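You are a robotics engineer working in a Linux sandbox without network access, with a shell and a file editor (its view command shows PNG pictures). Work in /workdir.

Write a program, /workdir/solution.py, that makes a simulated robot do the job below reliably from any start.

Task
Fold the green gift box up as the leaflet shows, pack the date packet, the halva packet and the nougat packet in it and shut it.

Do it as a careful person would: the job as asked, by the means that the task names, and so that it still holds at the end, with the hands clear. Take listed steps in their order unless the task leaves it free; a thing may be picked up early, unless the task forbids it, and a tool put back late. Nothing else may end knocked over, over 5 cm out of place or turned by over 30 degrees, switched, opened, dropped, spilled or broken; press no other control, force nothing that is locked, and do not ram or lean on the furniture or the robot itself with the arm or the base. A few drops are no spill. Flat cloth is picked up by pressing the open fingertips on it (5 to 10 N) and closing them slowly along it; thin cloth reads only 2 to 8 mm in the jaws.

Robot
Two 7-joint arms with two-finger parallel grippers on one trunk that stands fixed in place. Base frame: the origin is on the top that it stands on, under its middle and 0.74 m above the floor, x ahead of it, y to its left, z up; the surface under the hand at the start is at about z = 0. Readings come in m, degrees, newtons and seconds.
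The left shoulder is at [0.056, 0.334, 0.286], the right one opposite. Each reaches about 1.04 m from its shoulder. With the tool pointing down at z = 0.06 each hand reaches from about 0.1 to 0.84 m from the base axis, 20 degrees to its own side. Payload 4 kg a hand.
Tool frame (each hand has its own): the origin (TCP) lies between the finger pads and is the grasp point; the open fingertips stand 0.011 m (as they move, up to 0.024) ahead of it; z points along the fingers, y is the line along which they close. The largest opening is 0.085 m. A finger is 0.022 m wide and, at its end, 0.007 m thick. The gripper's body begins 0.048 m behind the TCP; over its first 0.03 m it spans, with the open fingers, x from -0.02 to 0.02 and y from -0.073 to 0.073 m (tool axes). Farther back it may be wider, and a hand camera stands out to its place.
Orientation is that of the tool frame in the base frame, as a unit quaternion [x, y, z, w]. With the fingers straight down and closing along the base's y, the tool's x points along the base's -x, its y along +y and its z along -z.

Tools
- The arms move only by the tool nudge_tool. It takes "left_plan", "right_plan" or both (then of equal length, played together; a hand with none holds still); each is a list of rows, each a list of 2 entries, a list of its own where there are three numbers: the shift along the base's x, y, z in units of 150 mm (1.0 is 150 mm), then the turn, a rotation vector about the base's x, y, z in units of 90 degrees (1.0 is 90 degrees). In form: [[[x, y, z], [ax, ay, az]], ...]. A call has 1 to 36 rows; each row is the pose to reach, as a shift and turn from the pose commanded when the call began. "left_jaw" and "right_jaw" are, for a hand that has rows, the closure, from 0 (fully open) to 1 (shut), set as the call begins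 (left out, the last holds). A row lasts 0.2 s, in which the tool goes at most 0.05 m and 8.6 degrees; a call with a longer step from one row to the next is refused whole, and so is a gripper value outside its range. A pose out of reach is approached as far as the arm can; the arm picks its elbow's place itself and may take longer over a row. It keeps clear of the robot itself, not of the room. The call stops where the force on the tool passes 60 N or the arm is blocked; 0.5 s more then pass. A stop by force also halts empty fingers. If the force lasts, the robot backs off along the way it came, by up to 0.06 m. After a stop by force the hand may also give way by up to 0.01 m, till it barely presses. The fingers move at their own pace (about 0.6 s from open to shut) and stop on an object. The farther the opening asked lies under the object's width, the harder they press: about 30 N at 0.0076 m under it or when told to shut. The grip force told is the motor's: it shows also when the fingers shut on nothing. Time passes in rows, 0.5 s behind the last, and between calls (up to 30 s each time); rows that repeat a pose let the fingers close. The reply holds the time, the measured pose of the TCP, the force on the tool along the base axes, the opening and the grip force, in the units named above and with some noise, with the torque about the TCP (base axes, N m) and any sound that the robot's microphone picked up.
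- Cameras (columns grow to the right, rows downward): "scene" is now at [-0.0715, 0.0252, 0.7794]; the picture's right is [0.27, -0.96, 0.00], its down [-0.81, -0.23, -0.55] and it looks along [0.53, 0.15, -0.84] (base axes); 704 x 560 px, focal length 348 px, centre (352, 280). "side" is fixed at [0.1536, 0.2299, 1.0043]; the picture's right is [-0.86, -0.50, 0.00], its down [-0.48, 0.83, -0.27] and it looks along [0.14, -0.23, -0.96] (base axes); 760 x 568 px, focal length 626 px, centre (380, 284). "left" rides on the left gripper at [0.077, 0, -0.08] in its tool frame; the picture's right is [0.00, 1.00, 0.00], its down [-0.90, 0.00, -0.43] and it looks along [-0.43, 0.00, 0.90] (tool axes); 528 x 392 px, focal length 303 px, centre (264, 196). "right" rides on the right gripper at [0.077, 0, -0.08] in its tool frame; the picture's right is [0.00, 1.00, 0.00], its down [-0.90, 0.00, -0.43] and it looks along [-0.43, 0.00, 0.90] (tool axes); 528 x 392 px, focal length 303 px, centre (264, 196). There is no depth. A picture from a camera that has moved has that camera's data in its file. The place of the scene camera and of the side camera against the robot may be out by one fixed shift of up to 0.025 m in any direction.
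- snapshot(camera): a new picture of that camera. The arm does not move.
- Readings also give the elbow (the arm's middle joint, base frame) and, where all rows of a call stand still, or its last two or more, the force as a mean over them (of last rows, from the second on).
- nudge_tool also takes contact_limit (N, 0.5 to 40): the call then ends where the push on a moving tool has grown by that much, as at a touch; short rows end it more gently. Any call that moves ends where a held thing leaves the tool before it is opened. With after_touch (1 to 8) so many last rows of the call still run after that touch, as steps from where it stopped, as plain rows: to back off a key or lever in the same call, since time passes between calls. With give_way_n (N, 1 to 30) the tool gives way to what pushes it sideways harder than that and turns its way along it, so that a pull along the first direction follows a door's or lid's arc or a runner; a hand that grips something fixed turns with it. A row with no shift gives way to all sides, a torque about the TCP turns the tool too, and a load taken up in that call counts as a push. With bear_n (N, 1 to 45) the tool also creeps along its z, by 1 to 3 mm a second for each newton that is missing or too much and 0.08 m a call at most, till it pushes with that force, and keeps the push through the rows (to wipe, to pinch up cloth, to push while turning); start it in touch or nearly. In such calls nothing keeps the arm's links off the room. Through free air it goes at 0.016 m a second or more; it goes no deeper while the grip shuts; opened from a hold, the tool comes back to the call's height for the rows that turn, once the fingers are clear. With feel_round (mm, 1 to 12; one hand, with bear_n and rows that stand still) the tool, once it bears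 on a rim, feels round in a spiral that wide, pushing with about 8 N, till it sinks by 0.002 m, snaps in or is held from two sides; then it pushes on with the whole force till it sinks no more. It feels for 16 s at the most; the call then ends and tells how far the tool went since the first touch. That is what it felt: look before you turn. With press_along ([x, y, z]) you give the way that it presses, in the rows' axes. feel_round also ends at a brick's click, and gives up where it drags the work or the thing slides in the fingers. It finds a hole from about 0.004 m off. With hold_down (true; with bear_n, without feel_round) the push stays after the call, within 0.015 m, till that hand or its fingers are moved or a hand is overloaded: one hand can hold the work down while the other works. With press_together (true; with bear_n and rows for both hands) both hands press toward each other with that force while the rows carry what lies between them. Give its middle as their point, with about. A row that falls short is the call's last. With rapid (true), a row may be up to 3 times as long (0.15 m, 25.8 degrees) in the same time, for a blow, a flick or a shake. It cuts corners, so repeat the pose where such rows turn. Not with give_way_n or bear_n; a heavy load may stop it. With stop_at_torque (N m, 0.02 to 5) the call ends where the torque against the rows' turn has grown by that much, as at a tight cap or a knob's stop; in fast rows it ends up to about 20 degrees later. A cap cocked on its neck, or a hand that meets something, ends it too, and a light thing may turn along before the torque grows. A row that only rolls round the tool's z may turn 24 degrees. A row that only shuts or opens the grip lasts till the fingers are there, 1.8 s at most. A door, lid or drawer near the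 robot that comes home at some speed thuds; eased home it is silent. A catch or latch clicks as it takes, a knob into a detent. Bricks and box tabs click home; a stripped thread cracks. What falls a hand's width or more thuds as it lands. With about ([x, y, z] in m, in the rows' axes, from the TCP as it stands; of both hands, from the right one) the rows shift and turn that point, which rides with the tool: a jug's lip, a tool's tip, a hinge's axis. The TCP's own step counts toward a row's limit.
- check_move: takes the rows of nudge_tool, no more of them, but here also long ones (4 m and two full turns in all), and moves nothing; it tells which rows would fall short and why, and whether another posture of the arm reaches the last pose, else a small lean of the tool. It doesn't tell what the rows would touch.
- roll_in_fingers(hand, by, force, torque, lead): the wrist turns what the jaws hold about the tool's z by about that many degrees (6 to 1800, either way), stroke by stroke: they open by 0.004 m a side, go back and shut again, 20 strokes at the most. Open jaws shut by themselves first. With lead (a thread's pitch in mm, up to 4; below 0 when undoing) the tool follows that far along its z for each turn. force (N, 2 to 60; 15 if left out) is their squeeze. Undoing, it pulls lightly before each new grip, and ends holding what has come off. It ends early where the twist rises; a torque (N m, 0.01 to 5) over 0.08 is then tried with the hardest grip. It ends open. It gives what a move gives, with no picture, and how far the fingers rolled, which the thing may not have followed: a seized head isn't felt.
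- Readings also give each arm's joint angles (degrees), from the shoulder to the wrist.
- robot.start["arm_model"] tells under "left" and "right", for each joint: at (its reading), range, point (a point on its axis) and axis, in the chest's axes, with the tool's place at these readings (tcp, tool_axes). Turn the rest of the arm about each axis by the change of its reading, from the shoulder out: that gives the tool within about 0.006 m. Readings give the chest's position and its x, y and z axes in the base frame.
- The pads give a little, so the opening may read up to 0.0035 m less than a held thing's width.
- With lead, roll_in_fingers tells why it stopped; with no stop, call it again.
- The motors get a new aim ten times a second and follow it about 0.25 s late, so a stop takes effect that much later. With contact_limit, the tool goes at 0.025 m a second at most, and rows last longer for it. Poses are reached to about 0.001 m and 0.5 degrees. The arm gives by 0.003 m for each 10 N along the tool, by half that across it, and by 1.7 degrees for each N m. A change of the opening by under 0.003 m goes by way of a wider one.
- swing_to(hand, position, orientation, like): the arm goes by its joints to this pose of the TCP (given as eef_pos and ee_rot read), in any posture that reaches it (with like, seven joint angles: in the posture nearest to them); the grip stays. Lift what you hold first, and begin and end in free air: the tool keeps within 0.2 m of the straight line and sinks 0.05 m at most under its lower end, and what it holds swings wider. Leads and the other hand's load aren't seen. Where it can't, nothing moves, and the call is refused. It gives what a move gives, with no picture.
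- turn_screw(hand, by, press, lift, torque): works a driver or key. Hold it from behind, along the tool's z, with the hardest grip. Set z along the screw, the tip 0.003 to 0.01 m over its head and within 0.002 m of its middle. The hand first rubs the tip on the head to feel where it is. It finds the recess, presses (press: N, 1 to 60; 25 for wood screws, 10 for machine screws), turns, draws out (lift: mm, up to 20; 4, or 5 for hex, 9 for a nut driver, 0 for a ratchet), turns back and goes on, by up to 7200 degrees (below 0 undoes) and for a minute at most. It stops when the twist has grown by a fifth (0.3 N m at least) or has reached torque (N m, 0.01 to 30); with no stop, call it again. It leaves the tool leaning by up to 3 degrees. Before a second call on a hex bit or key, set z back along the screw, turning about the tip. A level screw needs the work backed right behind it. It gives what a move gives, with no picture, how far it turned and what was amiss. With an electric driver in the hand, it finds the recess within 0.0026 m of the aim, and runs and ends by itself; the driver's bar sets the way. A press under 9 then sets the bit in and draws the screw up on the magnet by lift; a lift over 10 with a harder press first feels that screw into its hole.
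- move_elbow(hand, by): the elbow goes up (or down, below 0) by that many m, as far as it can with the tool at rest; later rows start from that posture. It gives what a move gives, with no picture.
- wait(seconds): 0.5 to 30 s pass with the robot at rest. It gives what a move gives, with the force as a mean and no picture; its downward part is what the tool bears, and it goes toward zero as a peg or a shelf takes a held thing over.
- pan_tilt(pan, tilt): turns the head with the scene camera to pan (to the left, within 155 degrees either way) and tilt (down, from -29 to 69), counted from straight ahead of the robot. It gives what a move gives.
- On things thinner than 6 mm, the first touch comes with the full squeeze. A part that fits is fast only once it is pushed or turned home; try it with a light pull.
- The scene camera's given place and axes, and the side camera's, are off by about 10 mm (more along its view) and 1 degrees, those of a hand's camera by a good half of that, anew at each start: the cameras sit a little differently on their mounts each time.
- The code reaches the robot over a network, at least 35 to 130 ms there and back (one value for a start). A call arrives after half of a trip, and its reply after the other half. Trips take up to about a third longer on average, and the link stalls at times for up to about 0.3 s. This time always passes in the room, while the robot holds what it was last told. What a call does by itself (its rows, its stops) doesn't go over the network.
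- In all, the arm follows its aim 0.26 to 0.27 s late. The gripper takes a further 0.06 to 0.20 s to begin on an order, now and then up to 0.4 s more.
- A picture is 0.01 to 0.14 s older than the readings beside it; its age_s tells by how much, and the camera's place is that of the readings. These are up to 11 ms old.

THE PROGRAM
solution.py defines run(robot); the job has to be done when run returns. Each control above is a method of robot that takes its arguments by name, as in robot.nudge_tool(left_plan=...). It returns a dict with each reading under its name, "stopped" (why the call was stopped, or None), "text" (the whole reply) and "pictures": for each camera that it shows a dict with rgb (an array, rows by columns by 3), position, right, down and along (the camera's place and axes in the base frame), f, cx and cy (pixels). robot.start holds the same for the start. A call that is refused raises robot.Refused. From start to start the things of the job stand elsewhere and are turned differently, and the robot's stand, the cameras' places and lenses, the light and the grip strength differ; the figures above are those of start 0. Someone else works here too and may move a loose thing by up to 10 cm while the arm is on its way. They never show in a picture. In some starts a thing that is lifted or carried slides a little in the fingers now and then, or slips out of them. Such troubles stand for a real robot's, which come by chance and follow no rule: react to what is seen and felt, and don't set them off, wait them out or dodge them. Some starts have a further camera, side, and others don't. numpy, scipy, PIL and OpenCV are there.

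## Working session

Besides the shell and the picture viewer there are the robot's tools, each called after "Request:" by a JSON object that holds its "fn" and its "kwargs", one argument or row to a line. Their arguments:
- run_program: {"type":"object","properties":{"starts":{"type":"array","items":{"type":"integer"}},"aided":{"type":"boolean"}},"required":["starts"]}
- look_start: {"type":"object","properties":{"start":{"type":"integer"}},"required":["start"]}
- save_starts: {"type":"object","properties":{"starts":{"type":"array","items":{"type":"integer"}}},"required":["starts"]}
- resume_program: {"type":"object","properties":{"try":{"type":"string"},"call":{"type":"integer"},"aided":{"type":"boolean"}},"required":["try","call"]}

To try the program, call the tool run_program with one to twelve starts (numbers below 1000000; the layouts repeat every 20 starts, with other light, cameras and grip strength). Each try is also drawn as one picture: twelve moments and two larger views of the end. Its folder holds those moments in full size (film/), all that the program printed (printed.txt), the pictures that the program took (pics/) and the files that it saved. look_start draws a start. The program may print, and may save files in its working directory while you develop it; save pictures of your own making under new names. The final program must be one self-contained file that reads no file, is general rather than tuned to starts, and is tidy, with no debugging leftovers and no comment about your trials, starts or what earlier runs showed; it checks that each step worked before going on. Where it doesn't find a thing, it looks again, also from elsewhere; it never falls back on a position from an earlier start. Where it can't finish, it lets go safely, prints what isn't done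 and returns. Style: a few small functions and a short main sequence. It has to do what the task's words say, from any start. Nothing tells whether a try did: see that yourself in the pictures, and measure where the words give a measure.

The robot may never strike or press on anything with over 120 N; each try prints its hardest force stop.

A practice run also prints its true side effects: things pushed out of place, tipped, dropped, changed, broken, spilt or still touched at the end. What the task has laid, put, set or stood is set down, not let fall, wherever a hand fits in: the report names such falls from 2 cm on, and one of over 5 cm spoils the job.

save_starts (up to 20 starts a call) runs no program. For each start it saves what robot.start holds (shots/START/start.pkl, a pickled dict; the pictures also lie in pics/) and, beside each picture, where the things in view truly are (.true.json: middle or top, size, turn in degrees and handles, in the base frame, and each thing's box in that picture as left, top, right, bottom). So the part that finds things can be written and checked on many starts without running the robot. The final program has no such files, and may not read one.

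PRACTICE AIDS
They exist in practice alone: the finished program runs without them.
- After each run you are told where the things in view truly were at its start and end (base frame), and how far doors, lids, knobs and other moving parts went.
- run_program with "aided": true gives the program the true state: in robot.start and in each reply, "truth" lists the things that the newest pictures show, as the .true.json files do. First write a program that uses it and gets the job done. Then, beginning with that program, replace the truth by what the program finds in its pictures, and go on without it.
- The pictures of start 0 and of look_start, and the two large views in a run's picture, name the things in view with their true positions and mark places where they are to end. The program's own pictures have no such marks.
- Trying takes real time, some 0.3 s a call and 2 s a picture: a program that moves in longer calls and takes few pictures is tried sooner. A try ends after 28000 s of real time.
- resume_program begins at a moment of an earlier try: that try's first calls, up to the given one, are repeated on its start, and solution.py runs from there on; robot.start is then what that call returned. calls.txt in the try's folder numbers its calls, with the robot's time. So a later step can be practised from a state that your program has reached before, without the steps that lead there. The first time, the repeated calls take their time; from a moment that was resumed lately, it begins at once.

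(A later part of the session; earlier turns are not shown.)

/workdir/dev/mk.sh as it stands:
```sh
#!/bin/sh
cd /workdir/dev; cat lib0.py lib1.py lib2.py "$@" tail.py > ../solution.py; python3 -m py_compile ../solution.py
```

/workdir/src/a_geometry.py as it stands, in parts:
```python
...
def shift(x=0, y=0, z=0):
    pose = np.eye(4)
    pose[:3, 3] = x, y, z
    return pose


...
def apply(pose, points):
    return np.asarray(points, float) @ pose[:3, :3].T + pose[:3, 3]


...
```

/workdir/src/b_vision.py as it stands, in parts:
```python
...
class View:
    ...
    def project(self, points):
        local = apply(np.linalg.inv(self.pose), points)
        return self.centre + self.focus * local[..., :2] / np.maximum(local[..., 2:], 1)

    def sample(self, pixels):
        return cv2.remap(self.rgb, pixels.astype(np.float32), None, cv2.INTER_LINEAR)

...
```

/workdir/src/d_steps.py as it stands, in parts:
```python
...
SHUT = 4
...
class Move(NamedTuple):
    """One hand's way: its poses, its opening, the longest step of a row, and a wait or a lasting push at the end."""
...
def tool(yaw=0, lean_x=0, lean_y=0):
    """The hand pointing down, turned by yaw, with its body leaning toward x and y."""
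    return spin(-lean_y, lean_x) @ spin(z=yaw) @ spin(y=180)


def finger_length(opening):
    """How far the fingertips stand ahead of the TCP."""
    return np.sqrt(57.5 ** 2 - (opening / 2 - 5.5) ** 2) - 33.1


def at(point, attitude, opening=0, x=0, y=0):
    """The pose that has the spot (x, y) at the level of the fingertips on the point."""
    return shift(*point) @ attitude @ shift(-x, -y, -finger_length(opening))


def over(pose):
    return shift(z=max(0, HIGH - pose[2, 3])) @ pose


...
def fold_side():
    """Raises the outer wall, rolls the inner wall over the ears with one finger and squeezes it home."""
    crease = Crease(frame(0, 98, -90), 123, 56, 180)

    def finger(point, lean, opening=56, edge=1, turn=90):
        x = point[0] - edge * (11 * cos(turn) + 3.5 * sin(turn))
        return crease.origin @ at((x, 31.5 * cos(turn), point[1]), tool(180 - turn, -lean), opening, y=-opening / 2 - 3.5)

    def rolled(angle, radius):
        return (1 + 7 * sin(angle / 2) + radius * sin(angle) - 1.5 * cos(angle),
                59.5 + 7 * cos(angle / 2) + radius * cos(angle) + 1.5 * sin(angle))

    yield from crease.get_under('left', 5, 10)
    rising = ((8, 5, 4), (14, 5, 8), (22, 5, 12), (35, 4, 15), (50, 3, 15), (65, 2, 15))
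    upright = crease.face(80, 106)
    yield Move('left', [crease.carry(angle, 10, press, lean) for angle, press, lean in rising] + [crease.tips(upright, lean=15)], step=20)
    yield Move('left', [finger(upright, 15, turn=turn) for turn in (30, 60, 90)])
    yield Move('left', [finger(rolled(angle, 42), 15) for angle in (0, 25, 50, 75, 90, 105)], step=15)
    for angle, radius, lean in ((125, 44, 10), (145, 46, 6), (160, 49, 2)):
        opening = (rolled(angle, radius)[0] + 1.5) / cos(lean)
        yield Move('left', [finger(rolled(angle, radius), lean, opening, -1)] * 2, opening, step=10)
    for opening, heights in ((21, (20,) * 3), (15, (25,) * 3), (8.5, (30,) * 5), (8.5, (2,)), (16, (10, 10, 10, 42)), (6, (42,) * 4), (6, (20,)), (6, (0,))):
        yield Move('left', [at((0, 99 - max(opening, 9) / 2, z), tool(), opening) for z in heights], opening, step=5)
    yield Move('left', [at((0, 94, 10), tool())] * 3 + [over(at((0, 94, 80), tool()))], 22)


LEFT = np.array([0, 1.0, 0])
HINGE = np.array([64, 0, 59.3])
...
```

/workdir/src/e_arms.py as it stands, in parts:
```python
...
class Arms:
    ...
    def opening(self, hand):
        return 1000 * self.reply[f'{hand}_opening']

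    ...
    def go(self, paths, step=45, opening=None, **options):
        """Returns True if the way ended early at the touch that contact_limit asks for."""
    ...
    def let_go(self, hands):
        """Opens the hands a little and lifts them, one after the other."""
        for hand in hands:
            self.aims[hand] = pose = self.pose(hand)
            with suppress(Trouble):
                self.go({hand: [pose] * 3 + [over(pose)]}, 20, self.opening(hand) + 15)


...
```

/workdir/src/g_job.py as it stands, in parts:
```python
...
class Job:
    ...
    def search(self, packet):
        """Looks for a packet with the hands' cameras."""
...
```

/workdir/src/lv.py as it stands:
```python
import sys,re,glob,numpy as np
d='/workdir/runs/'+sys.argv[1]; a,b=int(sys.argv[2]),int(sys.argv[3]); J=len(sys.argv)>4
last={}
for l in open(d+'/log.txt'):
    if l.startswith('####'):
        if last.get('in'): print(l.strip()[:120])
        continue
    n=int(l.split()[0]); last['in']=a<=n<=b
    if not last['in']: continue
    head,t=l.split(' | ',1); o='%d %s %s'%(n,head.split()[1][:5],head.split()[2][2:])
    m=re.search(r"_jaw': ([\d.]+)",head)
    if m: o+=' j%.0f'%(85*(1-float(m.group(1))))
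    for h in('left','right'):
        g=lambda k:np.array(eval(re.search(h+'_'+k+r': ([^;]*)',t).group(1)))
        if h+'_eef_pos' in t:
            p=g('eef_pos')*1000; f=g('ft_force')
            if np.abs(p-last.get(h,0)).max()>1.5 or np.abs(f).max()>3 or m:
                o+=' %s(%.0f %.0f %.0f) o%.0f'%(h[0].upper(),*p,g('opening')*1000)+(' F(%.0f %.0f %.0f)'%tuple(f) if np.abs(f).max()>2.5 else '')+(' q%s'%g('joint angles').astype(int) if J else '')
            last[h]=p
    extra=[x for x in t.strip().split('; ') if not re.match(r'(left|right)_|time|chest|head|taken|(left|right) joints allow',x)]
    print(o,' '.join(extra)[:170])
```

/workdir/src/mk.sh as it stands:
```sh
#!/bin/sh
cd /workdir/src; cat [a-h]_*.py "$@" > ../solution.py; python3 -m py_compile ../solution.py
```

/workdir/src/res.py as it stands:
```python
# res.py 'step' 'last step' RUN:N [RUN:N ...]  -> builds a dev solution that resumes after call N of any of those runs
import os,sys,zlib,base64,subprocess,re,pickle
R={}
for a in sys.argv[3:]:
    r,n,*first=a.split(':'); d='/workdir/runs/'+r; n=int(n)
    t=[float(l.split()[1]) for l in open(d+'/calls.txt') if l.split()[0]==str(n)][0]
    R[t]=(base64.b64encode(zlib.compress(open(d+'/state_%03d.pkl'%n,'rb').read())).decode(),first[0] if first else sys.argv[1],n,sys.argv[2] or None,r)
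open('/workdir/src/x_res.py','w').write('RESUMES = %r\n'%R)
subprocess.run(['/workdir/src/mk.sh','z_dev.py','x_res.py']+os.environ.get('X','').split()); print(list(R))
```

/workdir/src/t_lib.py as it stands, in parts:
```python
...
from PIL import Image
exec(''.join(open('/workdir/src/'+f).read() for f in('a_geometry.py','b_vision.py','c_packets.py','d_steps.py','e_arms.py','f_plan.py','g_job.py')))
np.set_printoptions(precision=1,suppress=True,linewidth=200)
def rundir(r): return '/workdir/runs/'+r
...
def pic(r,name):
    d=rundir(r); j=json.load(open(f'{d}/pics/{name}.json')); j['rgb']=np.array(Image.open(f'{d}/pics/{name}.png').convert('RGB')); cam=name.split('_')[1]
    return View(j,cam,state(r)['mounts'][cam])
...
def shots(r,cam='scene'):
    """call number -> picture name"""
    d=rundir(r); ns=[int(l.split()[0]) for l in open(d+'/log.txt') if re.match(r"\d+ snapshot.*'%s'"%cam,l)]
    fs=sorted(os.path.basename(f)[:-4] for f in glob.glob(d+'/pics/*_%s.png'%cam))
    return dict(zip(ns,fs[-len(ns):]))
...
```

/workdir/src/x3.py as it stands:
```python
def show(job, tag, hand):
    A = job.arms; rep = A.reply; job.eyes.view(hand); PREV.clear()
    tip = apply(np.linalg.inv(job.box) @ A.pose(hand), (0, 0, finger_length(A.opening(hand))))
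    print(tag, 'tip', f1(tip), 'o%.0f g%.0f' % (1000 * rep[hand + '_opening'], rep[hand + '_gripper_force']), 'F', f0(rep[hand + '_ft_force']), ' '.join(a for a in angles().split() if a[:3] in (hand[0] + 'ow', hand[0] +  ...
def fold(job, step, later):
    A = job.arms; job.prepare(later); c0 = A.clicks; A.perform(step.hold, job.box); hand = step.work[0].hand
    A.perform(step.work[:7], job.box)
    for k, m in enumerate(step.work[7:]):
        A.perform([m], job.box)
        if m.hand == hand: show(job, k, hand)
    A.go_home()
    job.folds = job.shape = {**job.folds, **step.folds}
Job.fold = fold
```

Request:
{"fn": "resume_program", "kwargs": {
  "try": "044_start5",
  "call": 136,
  "aided": true
}}

```text
start 5: the program ran to its end; ended at 468 s after 23 calls; force stops 1, the hardest at 60 N; side effects: gift box right side is still touched; gift box right inner is still touched; picture: runs/051_start5/film.png
truly, at the start (base frame, m): green gift box middle [0.334, 0.067, 0.002], turned -81.0 degrees; date packet middle [0.571, 0.318, 0.011], turned -78.0 degrees; green gift box inside top [0.338, 0.068, 0.003], turned -81.0 degrees; halva packet middle [0.543, -0.116, 0.01], turned 134.0 degrees; nougat packet middle [0.171, -0.059, 0.01], turned 75.0 degrees; green gift box right lid wing middle [0.524, -0.013, 0.002], turned to 0.0 degrees (shut 90.0, open 0.0); brass thumb nut middle [0.495, -0.205, 0.007], turned 0.0 degrees; green gift box right back ear middle [0.438, -0.039, 0.002], turned to 0.0 degrees (shut 90.0, open 0.0); tea glass middle [0.5, -0.285, 0.038], turned 0.0 degrees; green gift box right inner wall middle [0.363, -0.122, 0.002], turned to 0.0 degrees (shut 90.0, open 0.0); box leaflet middle [0.717, 0.12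, 0.143], turned -90.0 degrees; green gift box right wall top middle [0.358, -0.091, 0.002], turned to 0.0 degrees (shut 90.0, open 0.0); tea glass middle [0.42, -0.28, 0.038], turned 0.0 degrees; green gift box right outer wall middle [0.353, -0.059, 0.002], turned to -0.0 degrees (shut 90.0, open 0.0); green gift box lid middle [0.506, 0.094, 0.002], turned to -0.0 degrees (shut 90.0, open 0.0); green gift box tuck flap middle [0.588, 0.106, 0.002], turned to -0.0 degrees (shut 90.0, open 0.0)
truly, at the end (base frame, m): green gift box middle [0.333, 0.073, 0.171], turned -76.0 degrees; date packet middle [0.571, 0.318, 0.011], turned -78.0 degrees; green gift box inside top [0.336, 0.073, 0.168], turned -76.0 degrees; halva packet middle [0.543, -0.116, 0.01], turned 134.0 degrees; nougat packet middle [0.171, -0.059, 0.01], turned 75.0 degrees; green gift box right front ear middle [0.365, 0.001, 0.241], turned to 89.2 degrees (shut 90.0, open 0.0); green gift box right wall top middle [0.408, 0.003, 0.223], turned to 58.5 degrees (shut 90.0, open 0.0); green gift box right outer wall middle [0.381, -0.009, 0.212], turned to 87.3 degrees (shut 90.0, open 0.0); green gift box right inner wall middle [0.385, 0.014, 0.209], turned to 87.7 degrees (shut 90.0, open 0.0); green gift box right back ear middle [0.398, -0.011, 0.18], turned to 89.0 degrees (shut 90.0, open 0.0); green gift box front wall middle [0.331, 0.094, 0.234], turned to 87.4 degrees (shut 90.0, open 0.0); green gift box left front ear middle [0.321, 0.178, 0.182], turned to 87.5 degrees (shut 90.0, open 0.0); green gift box left back ear middle [0.354, 0.165, 0.121], turned to 89.4 degrees (shut 90.0, open 0.0); green gift box back wall middle [0.386, 0.072, 0.127], turned to 82.7 degrees (shut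 90.0, open 0.0); green gift box right lid wing middle [0.492, -0.013, 0.146], turned to 0.0 degrees (shut 90.0, open 0.0); green gift box left outer wall middle [0.304, 0.191, 0.132], turned to 1.2 degrees (shut 90.0, open 0.0)
truly, parts that move: green gift box right lid wing turns from 90 (shut) to 0 (open) degrees: 0 at the start, 0 to 0 on the way, 0 at the end; green gift box right back ear turns from 90 (shut) to 0 (open) degrees: 0 at the start, 0 to 95.5 on the way, 89 at the end; green gift box right inner wall turns from 90 (shut) to 0 (open) degrees: 0 at the start, 0 to 110.5 on the way, 87.7 at the end; green gift box right wall top turns from 90 (shut) to 0 (open) degrees: 0 at the start, 0 to 79 on the way, 58.5 at the end; green gift box right outer wall turns from 90 (shut) to 0 (open) degrees: -0 at the start, -0 to 90.4 on the way, 87.3 at the end; green gift box lid turns from 90 (shut) to 0 (open) degrees: -0 at the start, -37.6 to -0 on the way, -37.6 at the end; green gift box tuck flap turns from 90 (shut) to 0 (open) degrees: -0 at the start, -0 to 0.5 on the way, 0.5 at the end; green gift box left back ear turns from 90 (shut) to 0 (open) degrees: 89.8 at the start, 89.4 to 89.8 on the way, 89.4 at the end
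0 tip (0.5 -86.1 16.0) o29 g2 F (-0 -3 3) l=-37 riw=77 row=89 rwt=79 c0
1 tip (0.4 -89.5 19.6) o22 g1 F (1 -0 0) l=-37 riw=85 row=89 rwt=78 c0
2 tip (0.4 -93.2 23.0) o14 g4 F (1 -2 -6) l=-37 riw=102 row=89 rwt=72 c0
Stopped: stopped in row 6 (left hand): the force on the tool passed its limit at 60 N (the readings are from after the stop); the commanded pose is now the measured one. Not done: fold the right side, fold the left side.
```

```bash
cd /workdir/src; python3 lv.py 051_start5 137 170 | cut -c1-220; python3 lv.py 044_start12 24 40 | cut -c1-220
```

```text
137 snaps None 
138 nudge 430.6 j4 L(392 161 54) o4 R(330 -250 250) o4 
139 nudge 431.4 L(391 162 30) o4 
140 nudge 433.2 L(394 161 28) o0 F(-2 1 30) 
141 nudge 436.2 j56 L(394 161 28) o0 F(-3 1 31) R(389 -140 29) o57 
142 nudge 440.6 L(394 161 28) o0 F(-1 2 30) R(388 -132 20) o57 F(-1 -11 3) 
143 nudge 443.6 L(394 161 28) o0 F(-4 2 31) R(390 -33 124) o56 
144 nudge 446.6 L(394 161 28) o0 F(-2 0 30) R(389 -56 118) o56 
145 nudge 449.2 L(394 161 28) o0 F(-2 3 32) R(389 12 67) o57 
146 nudge 450.4 j46 L(394 161 28) o0 F(-3 3 31) R(389 20 57) o47 
147 nudge 451.7 j37 L(394 161 28) o0 F(-2 2 31) R(390 16 48) o36 stopped in row 3 (right hand): the held thing left the tool the commanded pose is now the measured one
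148 nudge 453.1 j37 L(394 161 28) o0 F(-3 3 32) R(390 17 46) o38 F(-0 -2 3) 
149 nudge 454.3 j28 L(394 161 28) o0 F(-3 2 30) R(390 14 40) o29 stopped in row 2 (right hand): the held thing left the tool the commanded pose is now the measured one
150 nudge 455.1 j28 L(394 161 28) o0 F(-3 2 31) R(390 14 40) o29 F(-0 -3 3) 
151 snaps None 
152 nudge 456.6 j21 L(394 161 28) o0 F(-3 2 31) R(390 12 42) o24 stopped in row 4 (right hand): the held thing left the tool the commanded pose is now the measured one
153 nudge 458.1 j21 L(394 161 28) o0 F(-2 1 30) R(390 11 44) o22 
154 snaps None 
155 nudge 459.6 j15 L(394 161 28) o0 F(-2 2 32) R(390 8 47) o14 F(1 -2 -6) 
156 snaps None 
157 nudge 461.3 j8 L(394 162 29) o0 F(-0 1 3) R(390 7 54) o10 stops so far: 1, the hardest at 60 N stopped in row 6 (left hand): the force on the tool passed its limit at 60 N (the readings are from after the stop) the c
158 nudge 464.9 j15 L(393 161 244) o15 R(390 6 52) o9 stops so far: 1, the hardest at 60 N
159 nudge 468.3 j24 L(393 161 244) o15 R(391 6 245) o25 stops so far: 1, the hardest at 60 N
#### end
24 snaps None 
#### 24 t47 look at the table: (316 125 1) e(-1.0 0.1 0.2)  () c0
25 snaps None 
26 check None every row is in reach
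27 nudge 69.1 j56 L(350 520 250) o85 R(132 -12 149) o56 
28 snaps None 
29 nudge 70.4 R(132 -12 65) o56 
30 nudge 72.5 R(132 -12 27) o56 
31 nudge 74.3 j25 L(350 520 250) o85 R(133 -12 27) o34 
#### grip nougat right 0.83 (2.2 0.4 0.0)
32 nudge 75.7 R(134 -11 117) o34 
33 nudge 76.9 R(200 -14 116) o34 
34 nudge 78.1 R(200 -31 117) o34 
35 nudge 79.3 R(198 -50 118) o34 
36 nudge 80.5 R(128 -52 118) o34 
37 nudge 85.0 R(128 -52 27) o34 stopped in row 10 (right hand): the force on the tool changed by as much as was asked the commanded pose now lies on the row's line, as far along as the tool got
38 nudge 86.6 j41 L(350 520 250) o85 R(128 -52 27) o41 
39 nudge 88.3 R(128 -50 120) o41 
40 nudge 92.0 R(329 -250 250) o41 
```

```bash
cd /workdir/src; python3 - <<'E'
s=open('d_steps.py').read()
s=s.replace("((21, (20,) * 3), (15, (25,) * 3), (8.5, (30,) * 5), (8.5, (2,)),","((21, (19,) * 2), (15, (22,) * 3), (8.5, (22,) * 4), (8.5, (1,)),")
s=s.replace("push=30","push=20")
open('d_steps.py','w').write(s)
s=open('e_arms.py').read()
s=s.replace("""                self.go({hand: [pose] * 3 + [over(pose)]}, 20, self.opening(hand) + 15)
""","""                self.go({hand: [pose] * 3 + [shift(z=20) @ pose]}, 20, self.opening(hand) + 15)
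                self.go({hand: [self.aims[hand]] * 2 + [over(pose)]}, 20, self.opening(hand) + 30)
""").replace('Opens the hands a little and lifts them, one after the other.','Opens the hands while it lifts them, one after the other.')
open('e_arms.py','w').write(s)
E
X=x3.py python3 res.py 'fold the right side' 'fold the left side' 044_start5:136
```

```text
[414.9]
```

Request:
{"fn": "resume_program", "kwargs": {
  "try": "044_start5",
  "call": 136,
  "aided": true
}}

```text
start 5: the program ran to its end; ended at 547 s after 75 calls; force stops 0; side effects: none; picture: runs/052_start5/film.png
truly, at the start (base frame, m): green gift box middle [0.334, 0.067, 0.002], turned -81.0 degrees; date packet middle [0.571, 0.318, 0.011], turned -78.0 degrees; green gift box inside top [0.338, 0.068, 0.003], turned -81.0 degrees; halva packet middle [0.543, -0.116, 0.01], turned 134.0 degrees; nougat packet middle [0.171, -0.059, 0.01], turned 75.0 degrees; green gift box right lid wing middle [0.524, -0.013, 0.002], turned to 0.0 degrees (shut 90.0, open 0.0); brass thumb nut middle [0.495, -0.205, 0.007], turned 0.0 degrees; green gift box right back ear middle [0.438, -0.039, 0.002], turned to 0.0 degrees (shut 90.0, open 0.0); tea glass middle [0.5, -0.285, 0.038], turned 0.0 degrees; green gift box right inner wall middle [0.363, -0.122, 0.002], turned to 0.0 degrees (shut 90.0, open 0.0); box leaflet middle [0.717, 0.12, 0.143], turned -90.0 degrees; green gift box right wall top middle [0.358, -0.091, 0.002], turned to 0.0 degrees (shut 90.0, open 0.0); tea glass middle [0.42, -0.28, 0.038], turned 0.0 degrees; green gift box right outer wall middle [0.353, -0.059, 0.002], turned to -0.0 degrees (shut 90.0, open 0.0); green gift box lid middle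 [0.506, 0.094, 0.002], turned to -0.0 degrees (shut 90.0, open 0.0); green gift box tuck flap middle [0.588, 0.106, 0.002], turned to -0.0 degrees (shut 90.0, open 0.0)
truly, at the end (base frame, m): green gift box middle [0.39, 0.099, 0.002], turned -90.0 degrees; date packet middle [0.571, 0.318, 0.011], turned -78.0 degrees; green gift box inside top [0.394, 0.099, 0.003], turned -90.0 degrees; halva packet middle [0.543, -0.116, 0.01], turned 134.0 degrees; nougat packet middle [0.171, -0.059, 0.01], turned 75.0 degrees; tea glass middle [0.42, -0.28, 0.038], turned 0.0 degrees; wooden handle bar middle [0.335, -0.2, 0.007], turned 0.0 degrees; tea glass middle [0.422, -0.36, 0.038], turned 0.0 degrees; tea glass middle [0.5, -0.285, 0.038], turned 0.0 degrees; wooden tea carrier middle [0.29, -0.405, 0.065], turned -90.0 degrees; brass thumb nut middle [0.495, -0.205, 0.007], turned 0.0 degrees; tea glass middle [0.502, -0.365, 0.038], turned 0.0 degrees; tea glass middle [0.42, -0.44, 0.038], turned 0.0 degrees; green gift box right wall top middle [0.39, 0.004, 0.06], turned to 78.2 degrees (shut 90.0, open 0.0); green gift box right lid wing middle [0.495, -0.009, 0.102], turned to 0.0 degrees (shut 90.0, open 0.0); tea glass middle [0.5, -0.445, 0.038], turned 0.0 degrees
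truly, parts that move: green gift box right lid wing turns from 90 (shut) to 0 (open) degrees: 0 at the start, 0 to 0 on the way, 0 at the end; green gift box right back ear turns from 90 (shut) to 0 (open) degrees: 0 at the start, 0 to 95.1 on the way, 89.5 at the end; green gift box right inner wall turns from 90 (shut) to 0 (open) degrees: 0 at the start, 0 to 110.2 on the way, 100.9 at the end; green gift box right wall top turns from 90 (shut) to 0 (open) degrees: 0 at the start, 0 to 81.3 on the way, 78.2 at the end; green gift box right outer wall turns from 90 (shut) to 0 (open) degrees: -0 at the start, -0 to 90.4 on the way, 89.6 at the end; green gift box lid turns from 90 (shut) to 0 (open) degrees: -0 at the start, -37.8 to -0 on the way, -37.8 at the end; green gift box tuck flap turns from 90 (shut) to 0 (open) degrees: -0 at the start, -0 to 0.5 on the way, 0.5 at the end; green gift box left back ear turns from 90 (shut) to 0 (open) degrees: 89.8 at the start, 89.4 to 90 on the way, 89.5 at the end
0 tip (-0.8 -86.0 15.3) o28 g1 F (0 1 1) l=-37 riw=78 row=88 rwt=80 c0
1 tip (-0.9 -90.2 17.3) o19 g2 F (-0 -3 -4) l=-37 riw=89 row=89 rwt=80 c0
2 tip (-0.3 -91.8 23.1) o16 g2 F (1 -2 1) l=-37 riw=102 row=89 rwt=68 c0
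3 tip (-0.6 -94.8 22.7) o9 g12 F (-3 -3 0) l=-37 riw=110 row=90 rwt=70 c0
4 tip (1.3 -94.9 3.8) o9 g4 F (-0 -1 4) l=-37 riw=106 row=90 rwt=74 c0
5 tip (0.8 -91.7 42.9) o17 g0 F (-1 -1 -1) l=-37 riw=106 row=90 rwt=73 c0
6 tip (0.6 -94.8 43.3) o10 g18 F (0 -1 3) l=-37 riw=107 row=90 rwt=73 c0
7 tip (1.6 -94.7 25.3) o10 g13 F (1 -2 10) l=-37 riw=101 row=90 rwt=79 c0
8 tip (2.5 -94.7 7.8) o10 g13 F (0 -2 14) l=-37 riw=99 row=90 rwt=81 c2
9 tip (0.9 -94.0 221.9) o23 g0 F (0 1 -1) l=-38 riw=99 row=90 rwt=81 c2
174 t483 right side: (390 101 -0) e(-0.0 0.3 0.0)  () c2 
0 tip (0.4 86.6 16.0) o28 g1 F (0 -0 2) l=-38 liw=62 low=90 lwt=94 c2
1 tip (0.1 89.3 19.1) o23 g6 F (0 3 -1) l=-38 liw=72 low=89 lwt=91 c2
2 tip (0.4 92.0 21.8) o17 g6 F (0 1 -1) l=-38 liw=93 low=89 lwt=77 c2
3 tip (-0.1 95.2 21.9) o10 g8 F (0 2 -2) l=-38 liw=110 low=90 lwt=70 c2
4 tip (1.8 95.5 8.6) o9 g17 F (-2 4 19) l=-38 liw=99 low=90 lwt=82 c4
5 tip (0.1 91.7 41.7) o16 g1 F (-1 1 -1) l=-38 liw=98 low=90 lwt=82 c4
6 tip (-0.3 95.1 40.9) o9 g18 F (0 1 -1) l=-38 liw=98 low=90 lwt=82 c4
7 tip (1.7 94.7 26.6) o9 g13 F (-1 2 14) l=-38 liw=96 low=90 lwt=85 c4
8 tip (1.4 94.7 5.1) o9 g13 F (-1 3 14) l=-38 liw=93 low=90 lwt=88 c4
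9 tip (-0.2 94.1 220.9) o22 g0 F (-0 -0 1) l=-38 liw=93 low=90 lwt=87 c4
211 t547 left side: (391 98 0) e(-1.2 0.7 -0.5)  () c4 
The box is folded, packed and shut.
```

```bash
cd /workdir/src; python3 - <<'E'
s=open('d_steps.py').read()
a=s.index("    for opening, heights in ((21"); b=s.index("LEFT = np.array")
s=s[:a]+"""    strokes = ((21, 19, 19), (15, 22, 22, 22), (8.5, 22, 22, 22, 22, 1), (16, 8, 8, 8, 42), (6, 42, 42, 42, 42, 0), (22, 8, 8, 8, 85))
    for opening, *heights in strokes:
        yield Move('left', [at((0, max(93, 99 - max(opening, 9) / 2) if heights[0] == 8 else 99 - max(opening, 9) / 2, z), tool(), opening) for z in heights], opening, step=5)
    yield Move('left', [at((0, 87, 85), tool()), at((0, 87, 66), tool())], SHUT)
    yield Move('left', [at((0, 87, 52), tool())] * 3, step=5)
    yield Move('left', [over(at((0, 87, 100), tool()))])


"""+s[b:]
a=s.index("    strokes = (("); b=s.index("    yield Move('left', [at((0, 87, 85)")
s=s[:a]+"""    strokes = ((21, 88.5, [19] * 2), (15, 91.5, [22] * 3), (8.5, 94.5, [22] * 4 + [1]),
               (16, 94, [8] * 3 + [42]), (6, 94.5, [42] * 4 + [0]), (22, 94, [8] * 3 + [85]))
    for opening, y, heights in strokes:
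        yield Move('left', [at((0, y, z), tool()) for z in heights], opening, step=6)
"""+s[b:]
s=s.replace("rolls the inner wall over the ears with one finger and squeezes it home.","rolls the inner wall over the ears, strokes its tabs into their slots and presses them home.")
open('d_steps.py','w').write(s)
E
grep -v "^[0-9]" ../runs/044_start1/log.txt | tail -8; grep -v "^[0-9]" ../runs/044_start10/log.txt | tail -8;  grep -v "^[0-9]" ../runs/044_start18/log.txt | tail -8; ls ../runs/044_start1/*.pkl | tail -3
```

```text
#### grip date left 0.89 (1.3 -1.0 0.0)
#### 299 t766 pack the date packet: (347 101 -18) e(-1.8 -0.8 -0.1)  (0) c4 d(7 55 -179)
#### grip halva right 0.83 (1.3 -1.2 0.0)
#### 324 t810 pack the halva packet: (347 101 -18) e(-1.8 -0.7 -0.2)  (0) c4 d(7 55 -179) h(7 -54 -1)
#### grip nougat right 0.89 (0.6 0.4 1.0)
#### 344 t842 pack the nougat packet: (347 101 -18) e(-1.7 -0.7 -0.3)  (0) c4 d(7 60 -179) h(7 -57 -1) n(8 2 -179)
#### 365 t887 shut the lid: (359 97 -16) e(-0.6 -0.7 -0.5) fw=84 l=48 liw=90 lwt=90 tf=67 (480 1655 4752 4915) c4 
#### end
#### 339 t890 pack the halva packet: (299 142 -19) e(-1.3 -2.6 0.2)  (0) c4 d(6 57 1) h(6 -53 -180)
#### grip nougat right 0.85 (1.1 1.4 0.0)
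#### 359 t926 pack the nougat packet: (299 142 -19) e(-1.0 -2.3 0.3)  (0) c4 d(5 61 1) h(6 -59 179) n(8 1 0)
#### recovered
#### tow (330 100 -27) off (53 13 4)
#### recovered
#### 414 t1051 shut the lid: (412 68 -37) e(-1.6 -1.5 -0.1) l=47 liw=90 lwt=90 tf=70 (513 1038 2846 3251) c4 
#### end
#### 392 t1068 pack the date packet: (299 147 -19) e(0.9 -2.5 0.4)  (0) c4 d(4 57 1)
#### grip halva right 0.75 (0.2 0.7 0.0)
#### 417 t1109 pack the halva packet: (299 147 -19) e(1.0 -2.6 0.3)  (0) c4 d(4 57 1) h(3 -54 -2)
#### grip nougat right 0.92 (1.7 -1.0 1.0)
#### 437 t1141 pack the nougat packet: (299 147 -19) e(0.9 -2.5 0.4)  (0) c4 d(4 62 1) h(3 -57 -1) n(4 3 -180)
#### recovered
#### recovered
#### end
../runs/044_start1/state_324.pkl
../runs/044_start1/state_344.pkl
../runs/044_start1/state_365.pkl
```

```bash
cd /workdir/src; python3 lv.py 044_start1 345 365 | cut -c1-200; python3 lv.py 044_start10 360 414 | cut -c1-200; python3 lv.py 044_start18 438 475 | cut -c1-200
```

```text
345 snaps None 
346 nudge 849.5 j30 L(344 200 166) o30 R(330 -250 250) o41 
347 nudge 850.7 j30 L(343 202 49) o30 R(330 -250 250) o41 
348 nudge 852.4 j2 L(343 202 49) o10 R(330 -250 250) o41 
349 nudge 853.2 
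350 snaps None 
351 nudge 856.7 j37 L(343 202 49) o10 F(-1 1 3) R(514 9 177) o37 
352 nudge 859.9 L(342 202 49) o10 F(-2 3 5) R(366 59 174) o38 F(2 -1 6) 
353 nudge 860.9 j26 L(342 202 49) o26 R(363 59 172) o38 F(-0 -1 5) 
354 nudge 863.6 L(395 362 244) o26 R(363 59 171) o38 F(-1 -0 3) 
355 nudge 867.2 R(298 80 94) o38 
356 nudge 868.3 j55 L(395 362 244) o26 R(292 81 87) o55 
357 nudge 869.5 j70 L(395 362 244) o26 R(288 82 80) o72 
358 nudge 870.7 R(286 83 72) o75 F(0 -7 33) 
359 wait 874.2 R(286 83 72) o75 F(0 -7 33) 
360 nudge 875.5 R(290 82 87) o71 stopped in row 4 (right hand): the held thing left the tool the commanded pose is now the measured one
361 nudge 878.1 R(317 73 245) o71 
362 nudge 883.0 L(350 519 248) o26 R(330 -250 251) o71 
363 swing 885.2 
364 swing 887.3 
365 snaps None 
#### 365 t887 shut the lid: (359 97 -16) e(-0.6 -0.7 -0.5) fw=84 l=48 liw=90 lwt=90 tf=67 (480 1655 4752 4915) c4
#### end
360 snaps None 
361 nudge 935.0 j30 L(295 244 165) o30 R(330 -251 250) o41 
362 nudge 936.4 j30 L(297 242 48) o31 F(0 0 7) R(330 -251 250) o41 
363 nudge 938.1 j2 L(296 241 50) o10 F(-2 -3 10) R(330 -251 250) o41 
364 nudge 938.9 L(296 241 50) o10 F(-3 -1 12) 
365 snaps None 
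366 nudge 942.2 j37 L(297 241 50) o10 F(-2 -2 12) R(468 46 177) o37 
367 nudge 945.4 L(295 243 49) o10 F(-5 4 11) R(318 98 174) o38 F(4 -5 8) 
368 nudge 946.4 j26 L(296 244 49) o26 F(-1 5 4) R(313 100 172) o38 F(1 -1 4) 
369 nudge 947.5 L(297 243 97) o26 stopped in row 3 (right hand): the held thing left the tool the commanded pose is now the measured one
370 nudge 950.1 L(355 403 246) o26 
371 nudge 953.7 R(247 124 94) o38 
372 nudge 955.4 j55 L(355 402 245) o26 R(243 125 87) o56 F(1 -1 3) 
373 nudge 956.6 j70 L(355 402 245) o26 R(240 126 82) o72 F(2 -2 4) 
374 nudge 957.8 R(238 127 72) o75 F(-0 -10 31) 
375 wait 961.3 R(238 127 72) o75 F(-0 -9 31) 
376 nudge 962.7 R(243 124 93) o70 stopped in row 4 (right hand): the held thing left the tool the commanded pose is now the measured one
377 nudge 965.3 R(268 114 244) o70 
378 nudge 970.1 L(352 519 251) o26 R(331 -250 250) o70 
379 swing 976.6 L(350 520 250) o26 
380 swing 977.9 
381 snaps None 
382 snaps None 
383 nudge 988.5 j30 L(294 240 167) o30 R(331 -250 250) o70 
384 nudge 989.8 j30 L(293 242 52) o30 R(331 -250 250) o70 
385 nudge 991.6 j2 L(293 242 52) o2 R(331 -250 250) o70 
386 nudge 992.4 L(294 241 50) o2 
387 snaps None 
388 nudge 994.9 j85 L(294 241 50) o2 R(330 -250 250) o85 
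389 nudge 998.5 j17 L(295 241 244) o18 R(331 -250 250) o85 
390 nudge 1003.3 L(351 519 249) o18 
391 swing 1009.9 L(349 520 250) o18 
392 swing 1011.2 
#### recovered
393 snaps None 
394 snaps None 
395 nudge 1017.3 j26 L(350 520 250) o18 R(260 134 57) o26 
396 nudge 1019.1 j0 L(350 520 250) o18 R(260 133 56) o0 
397 nudge 1021.1 R(263 99 57) o0 
398 nudge 1023.6 j26 L(350 520 250) o18 R(264 101 247) o26 
399 nudge 1026.0 L(350 521 249) o18 R(331 -255 250) o26 
400 swing 1026.8 
401 swing 1027.9 R(330 -250 250) o26 
402 snaps None 
#### tow (330 100 -27) off (53 13 4)
403 snaps None 
404 nudge 1034.9 j30 L(388 188 166) o30 R(330 -250 250) o26 
405 nudge 1036.0 j30 L(388 190 49) o30 R(330 -250 250) o26 
406 nudge 1037.8 j2 L(388 190 50) o2 R(330 -250 250) o26 
407 nudge 1038.6 L(388 191 48) o2 
408 snaps None 
409 nudge 1041.0 j41 L(388 191 48) o2 R(330 -250 250) o41 
410 nudge 1044.5 j17 L(390 188 246) o17 R(330 -250 250) o41 
411 nudge 1049.3 L(349 518 250) o17 R(329 -248 250) o41 
412 swing 1050.2 L(350 521 250) o17 
413 swing 1051.0 
#### recovered
414 snaps None 
#### 414 t1051 shut the lid: (412 68 -37) e(-1.6 -1.5 -0.1) l=47 liw=90 lwt=90 tf=70 (513 1038 2846 3251) c4
#### end
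438 snaps None 
439 nudge 1150.8 j30 L(296 247 166) o30 R(330 -250 251) o41 stops so far: 1, the hardest at 60 N
440 nudge 1152.1 j30 L(296 246 48) o31 F(-0 -0 8) R(330 -250 251) o41 stops so far: 1, the hardest at 60 N
441 nudge 1154.1 j2 L(296 245 50) o10 F(-3 -2 13) R(330 -250 251) o41 stops so far: 1, the hardest at 60 N
442 nudge 1154.9 L(296 245 50) o10 F(-2 -1 16) stops so far: 1, the hardest at 60 N
443 snaps None 
444 nudge 1158.2 j37 L(296 245 50) o10 F(-2 -2 15) R(464 51 178) o37 stops so far: 1, the hardest at 60 N
445 nudge 1161.5 L(296 246 50) o10 F(-2 -1 14) R(315 103 174) o39 F(3 -1 6) stops so far: 1, the hardest at 60 N
446 nudge 1162.5 j26 L(296 247 49) o26 F(1 2 6) R(313 104 173) o38 F(-0 -1 3) stops so far: 1, the hardest at 60 N
447 nudge 1165.3 L(353 409 246) o26 stops so far: 1, the hardest at 60 N
448 nudge 1168.9 R(251 127 94) o39 F(-1 2 3) stops so far: 1, the hardest at 60 N
449 nudge 1170.6 j55 L(353 409 246) o26 R(246 129 88) o56 F(1 -2 3) stops so far: 1, the hardest at 60 N
450 nudge 1171.8 j70 L(353 409 246) o26 R(240 130 80) o71 F(2 1 3) stops so far: 1, the hardest at 60 N
451 nudge 1173.6 R(236 132 70) o74 F(-2 -7 30) stops so far: 1, the hardest at 60 N
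452 wait 1177.1 R(236 132 68) o76 F(-2 -6 25) stops so far: 1, the hardest at 60 N
453 nudge 1180.1 R(270 120 244) o70 stops so far: 1, the hardest at 60 N
454 nudge 1184.9 L(350 519 251) o26 R(330 -249 249) o70 stops so far: 1, the hardest at 60 N
455 swing 1191.4 stops so far: 1, the hardest at 60 N
456 swing 1193.1 stops so far: 1, the hardest at 60 N
457 snaps None 
458 snaps None 
459 nudge 1203.1 j30 L(299 244 165) o30 R(330 -250 250) o70 stops so far: 1, the hardest at 60 N
460 nudge 1204.6 j30 L(302 242 75) o47 F(0 1 4) R(330 -250 250) o70 stops so far: 2, the hardest at 64 N stopped in row 3 (left hand): the force on the tool passed its limit at 64 N (the readings are 
461 nudge 1206.2 j85 L(303 243 73) o54 F(1 1 4) R(330 -250 250) o86 stops so far: 2, the hardest at 64 N
462 nudge 1214.4 j70 L(303 243 245) o70 R(330 -250 250) o86 stops so far: 2, the hardest at 64 N
463 nudge 1219.2 L(349 519 249) o70 stops so far: 2, the hardest at 64 N
464 swing 1225.8 stops so far: 2, the hardest at 64 N
465 swing 1227.5 stops so far: 2, the hardest at 64 N
#### recovered
466 snaps None 
467 snaps None 
468 nudge 1237.5 j30 L(301 250 165) o30 R(330 -250 250) o86 stops so far: 2, the hardest at 64 N
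469 nudge 1238.8 j30 L(300 249 80) o31 F(-1 1 5) R(330 -250 250) o86 stops so far: 3, the hardest at 64 N stopped in row 3 (left hand): the force on the tool passed its limit at 60 N (the readings are
470 nudge 1240.2 j85 L(301 249 80) o32 F(-0 0 4) R(330 -250 250) o86 stops so far: 3, the hardest at 64 N
471 nudge 1244.0 j47 L(301 249 245) o47 R(330 -250 250) o86 stops so far: 3, the hardest at 64 N
472 nudge 1248.8 L(350 519 250) o47 stops so far: 3, the hardest at 64 N
473 swing 1255.5 stops so far: 3, the hardest at 64 N
474 swing 1257.1 stops so far: 3, the hardest at 64 N
#### recovered
475 snaps None 
```

```bash
cd /workdir/src; cat > /tmp/a.py <<'E'
exec(open('/workdir/src/t_lib.py').read())
r='044_start1'
n,name=list(shots(r,'right').items())[-1]; v=pic(r,name); print(n,name)
C={int(l.split()[0]):l for l in open(rundir(r)+'/log.txt') if l[0]!='#'}; l=C[n-1]
rd=lambda k: np.array(eval(re.search(k+r': ([^;\n]*)',l.split(' | ',1)[1]).group(1)))
P=shift(*rd('right_eef_pos')*1000); P[:3,:3]=Rotation.from_quat(rd('right_ee_rot')).as_matrix(); o=rd('right_opening')*1000; print(o)
t=finger_length(o)
g=np.stack(np.meshgrid(np.arange(-70,70,.2),np.arange(t+8,t-45,-.2),indexing='xy'),-1)
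im=v.sample(v.project(apply(P,np.dstack([np.full(g.shape[:2],11.),g])))); im=np.clip(255*(im/255)**.55,0,255).astype(np.uint8).copy()
for d in range(0,41,10): cv2.line(im,(0,(8+d)*5),(700,(8+d)*5),(255,0,0),1)
for y in (o/2,o/2+7,o/2+14): cv2.line(im,(int((70+y)*5),0),(int((70+y)*5),300),(0,0,255),1)
cv2.imwrite('/tmp/s.png',cv2.resize(im[...,::-1],None,fx=1.5,fy=1.5))
E
python3 /tmp/a.py
```

```text
328 361_right
56.599999999999994
```

View /tmp/s.png

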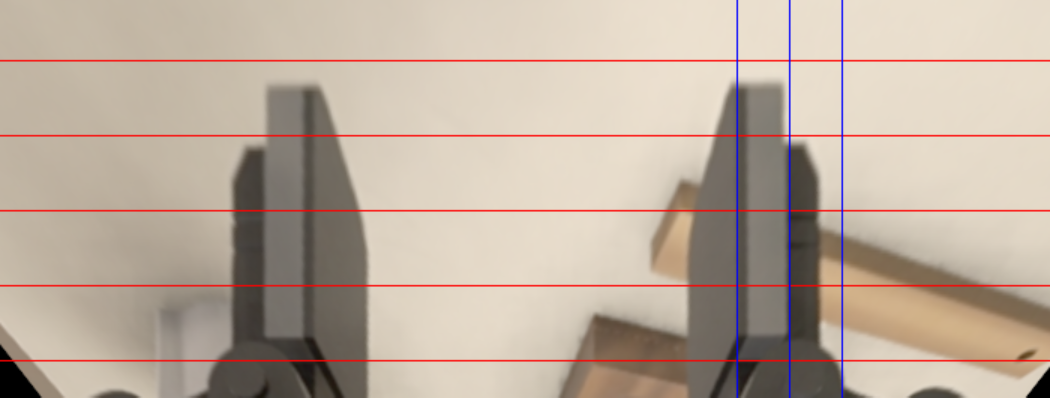

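```bash
cd /workdir/src; grep -h "wing:\|flap:" ../runs/044*/log.txt ../runs/042*/log.txt | grep "^##" | cut -c1-150; for s in 9 14 7 17; do echo start $s; grep "^##" ../runs/044_start$s/log.txt | cut -c1-150 | tail -22; done
```

```text
#### 219 t595 left wing: (344 105 -10) e(-0.8 -0.8 0.7) llw=99 (282 839 901 11382) c4 
#### 246 t662 right wing: (343 105 -10) e(-0.3 -1.0 0.3) rlw=100 (396 838 1193 10605) c4 
#### 264 t699 flap: (343 106 -10) e(-0.8 -0.4 0.4) l=-33 tf=53 (646 886 942 9817) c4 
#### 232 t656 left wing: (302 162 -10) e(-1.1 -1.6 0.4) llw=97 (326 657 651 7633) c4 
#### 269 t748 right wing: (299 142 -19) e(-0.9 -1.9 -0.2) rlw=98 (404 691 938 7200) c4 
#### 287 t796 flap: (299 142 -19) e(-0.9 -2.2 0.2) l=-35 tf=53 (589 948 1043 6563) c4 
#### 400 t1181 left wing: (333 201 -2) e(-1.4 -3.3 0.7) l=-36 llw=97 riw=91 rwt=88 (121 413 423 6408) c4 
#### 436 t1271 right wing: (314 119 -11) e(-1.7 -2.3 1.0) rlw=97 (214 512 703 6334) c4 
#### 454 t1312 flap: (315 120 -11) e(-1.2 -2.0 0.4) tf=54 (277 385 434 5850) c4 
#### 311 t872 left wing: (301 147 -10) e(0.7 -2.9 0.2) l=-35 llw=101 (472 913 969 9678) c4 
#### 348 t973 right wing: (299 145 -19) e(1.0 -2.3 0.9) rlw=98 (482 854 1151 9049) c4 
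#### 366 t1021 flap: (299 146 -19) e(1.1 -2.2 0.4) tf=52 (325 891 1138 8303) c4 
#### 226 t633 left wing: (333 107 -11) e(-0.3 -1.5 0.6) llw=98 rwt=85 (1.0 509.0) c4 
#### 253 t699 right wing: (332 110 -11) e(-0.3 -1.0 0.2) riw=94 rlw=97 (1.0 707.0) c4 
#### 271 t739 flap: (333 109 -12) e(-1.4 -1.3 0.8) l=-35 tf=51 (1.0 762.0) c4 
#### 417 t1066 left wing: (407 79 9) e(-1.9 2.1 0.7) llw=97 (1.0 568.0) c4 
#### 480 t1206 right wing: (360 60 -11) e(-2.5 -0.6 0.6) rlw=98 (1.0 594.0) c4 
#### 507 t1261 flap: (358 60 -11) e(-2.4 -0.4 0.2) liw=90 lwt=90 tf=53 (1.0 204.0) c4 
#### 287 t834 left wing: (265 121 -25) e(-9.9 3.2 -4.4) bw=56 low=48 (1.0 277.0) c0 
start 9
#### 24 t53 look at the table: (291 195 18) e(-0.2 -0.8 -0.3)  () c0 
#### grip date left 0.84 (0.9 -0.4 0.0)
#### aside date (170 20 -60) 1.0
#### grip nougat right 0.87 (0.6 -0.4 0.0)
#### aside nougat (170 -100 -120) 0.2
#### tow (285 220 18) off (-5 -16 2)
#### tow (285 220 18) off (-4 -15 3)
#### tow (285 220 18) off (-3 -15 3)
#### tow (285 220 18) off (-3 -15 3)
#### tow (285 220 18) off (-4 -15 3)
#### tow (285 220 18) off (-4 -15 3)
#### end
start 14
#### 24 t56 look at the table: (325 358 -26) e(0.3 0.1 0.4)  () c0 
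#### grip halva right 0.78 (0.7 0.1 0.0)
#### aside halva (170 80 -90) 0.5
#### tow (300 260 27) off (-7 23 -5)
#### tow (300 260 27) off (-6 21 -4)
#### tow (300 260 27) off (-6 21 -4)
#### tow (300 260 27) off (-6 20 -4)
#### tow (300 260 27) off (-5 20 -4)
#### tow (300 260 27) off (-5 20 -4)
#### tow (300 260 27) off (-5 20 -4)
#### end
start 7
#### search halva (560 -40 50)
#### search nougat (100 104 -4)
#### 42 t87 look at the table: (346 103 32) e(0.1 -1.4 0.3)  () c0 
#### tow (315 100 27) off (2 -3 -0)
#### 71 t188 raise the front wall: (321 99 27) e(-0.7 -1.9 0.4) fw=92 lfe=-30 rfe=-30 (666 1191 2158 8605) c0 
#### tow (300 100 27) off (0 3 -0)
#### 106 t301 raise the back wall: (299 103 27) e(-0.0 -2.1 0.3) bw=85 l=-37 lbe=-28 rbe=-28 (809 1546 2358 10230) c0 
#### recovered
#### recovered
#### recovered
#### recovered
#### recovered
#### recovered
#### recovered
#### recovered
#### end
start 17
#### tow (360 200 -18) off (-0 1 1)
#### 365 t1092 left side: (363 209 -17) e(-0.8 -3.8 0.3) lbe=90 liw=86 low=90 lwt=93 (211 598 918 6382) c4 
#### tow (330 200 0) off (2 -1 -1)
#### 400 t1181 left wing: (333 201 -2) e(-1.4 -3.3 0.7) l=-36 llw=97 riw=91 rwt=88 (121 413 423 6408) c4 
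#### tow (315 120 -9) off (2 -4 -1)
#### 436 t1271 right wing: (314 119 -11) e(-1.7 -2.3 1.0) rlw=97 (214 512 703 6334) c4 
#### 454 t1312 flap: (315 120 -11) e(-1.2 -2.0 0.4) tf=54 (277 385 434 5850) c4 
#### grip date left 0.85 (2.0 0.5 0.0)
#### 479 t1361 pack the date packet: (315 120 -11) e(-1.2 -2.5 0.5)  (0) c4 d(7 59 1)
#### grip halva right 0.82 (-0.0 0.5 0.0)
#### 503 t1405 pack the halva packet: (315 120 -12) e(-1.3 -2.3 0.6)  (0) c4 d(7 59 1) h(4 -53 178)
#### grip nougat right 0.87 (0.4 0.3 0.0)
#### recovered
#### recovered
#### grip nougat left 0.59 (2.5 0.5 0.0)
#### recovered
#### grip nougat left 0.61 (-2.7 0.3 1.0)
#### aside nougat (210 120 -90) 0.2
#### tow (330 120 -18) off (0 2 -0)
#### recovered
#### recovered
#### end
```

```bash
cd /workdir/src; grep -n "^#### tow" ../runs/044_start9/log.txt | head -3; python3 lv.py 044_start9 62 82 | cut -c1-200; python3 lv.py 044_start14 45 66 | cut -c1-200
```

```text
77:#### tow (285 220 18) off (-5 -16 2)
88:#### tow (285 220 18) off (-4 -15 3)
99:#### tow (285 220 18) off (-3 -15 3)
62 snaps None 
63 nudge 176.5 j0 L(370 350 24) o0 F(1 -0 3) R(331 -250 250) o41 
64 nudge 180.1 j0 L(369 351 24) o0 F(0 -0 3) R(446 116 24) o0 F(-1 -1 4) 
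65 nudge 182.1 L(364 376 24) o0 F(0 -1 3) R(442 139 24) o0 F(1 -2 6) 
66 nudge 183.9 L(301 440 245) o0 R(442 139 24) o0 F(1 -2 5) 
67 nudge 185.7 R(427 48 245) o0 
68 nudge 188.2 L(349 520 250) o0 R(329 -251 250) o0 
69 swing 189.2 
70 swing 190.4 
71 snaps None 
#### tow (285 220 18) off (-5 -16 2)
72 snaps None 
73 nudge 213.0 j0 L(356 364 24) o0 R(330 -250 250) o0 
74 nudge 216.8 j0 L(355 364 24) o0 F(0 -1 3) R(444 131 24) o0 F(-0 1 4) 
75 nudge 218.8 L(362 375 24) o0 F(-2 -4 6) R(442 140 24) o0 F(1 -2 6) 
76 nudge 220.5 L(300 442 246) o0 R(442 140 24) o0 F(0 -2 5) 
77 nudge 222.5 R(428 51 244) o0 
78 nudge 225.1 L(350 520 249) o0 R(330 -251 252) o0 
79 swing 226.1 
80 swing 226.9 
81 snaps None 
#### tow (285 220 18) off (-4 -15 3)
82 snaps None 
45 nudge 128.5 j0 L(492 415 24) o0 R(379 191 24) o0 F(-1 -2 6) 
46 nudge 132.7 L(353 428 24) o0 F(0 1 3) R(467 204 24) o0 F(-1 -3 6) 
47 nudge 134.5 L(285 482 245) o0 R(467 204 24) o0 F(-2 -3 5) 
48 nudge 137.0 R(465 117 242) o0 
49 nudge 140.4 L(352 519 250) o0 R(330 -251 251) o0 
50 swing 141.6 
51 swing 143.2 
52 snaps None 
#### tow (300 260 27) off (-7 23 -5)
53 snaps None 
54 nudge 163.1 j0 L(351 436 24) o0 F(-2 -2 8) R(330 -250 250) o0 
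55 nudge 166.9 j0 L(351 436 24) o0 F(-1 -2 8) R(443 208 24) o0 F(-0 0 3) 
56 nudge 169.0 L(354 429 24) o0 F(-3 4 8) R(465 206 24) o0 F(-4 -1 6) 
57 nudge 170.8 L(284 484 246) o0 R(465 206 24) o0 F(-2 -0 5) 
58 nudge 172.6 R(465 115 246) o0 
59 nudge 175.2 L(349 521 250) o0 R(331 -252 249) o0 
60 swing 176.2 
61 swing 177.6 
62 snaps None 
#### tow (300 260 27) off (-6 21 -4)
63 snaps None 
64 nudge 198.4 j0 L(351 437 24) o0 F(-1 1 6) R(330 -250 250) o0 
65 nudge 202.2 j0 L(351 437 24) o0 F(-1 1 5) R(447 208 24) o0 F(-1 -1 4) 
66 nudge 204.2 L(354 429 24) o0 F(-1 4 9) R(466 206 24) o0 F(-3 0 5) 
```

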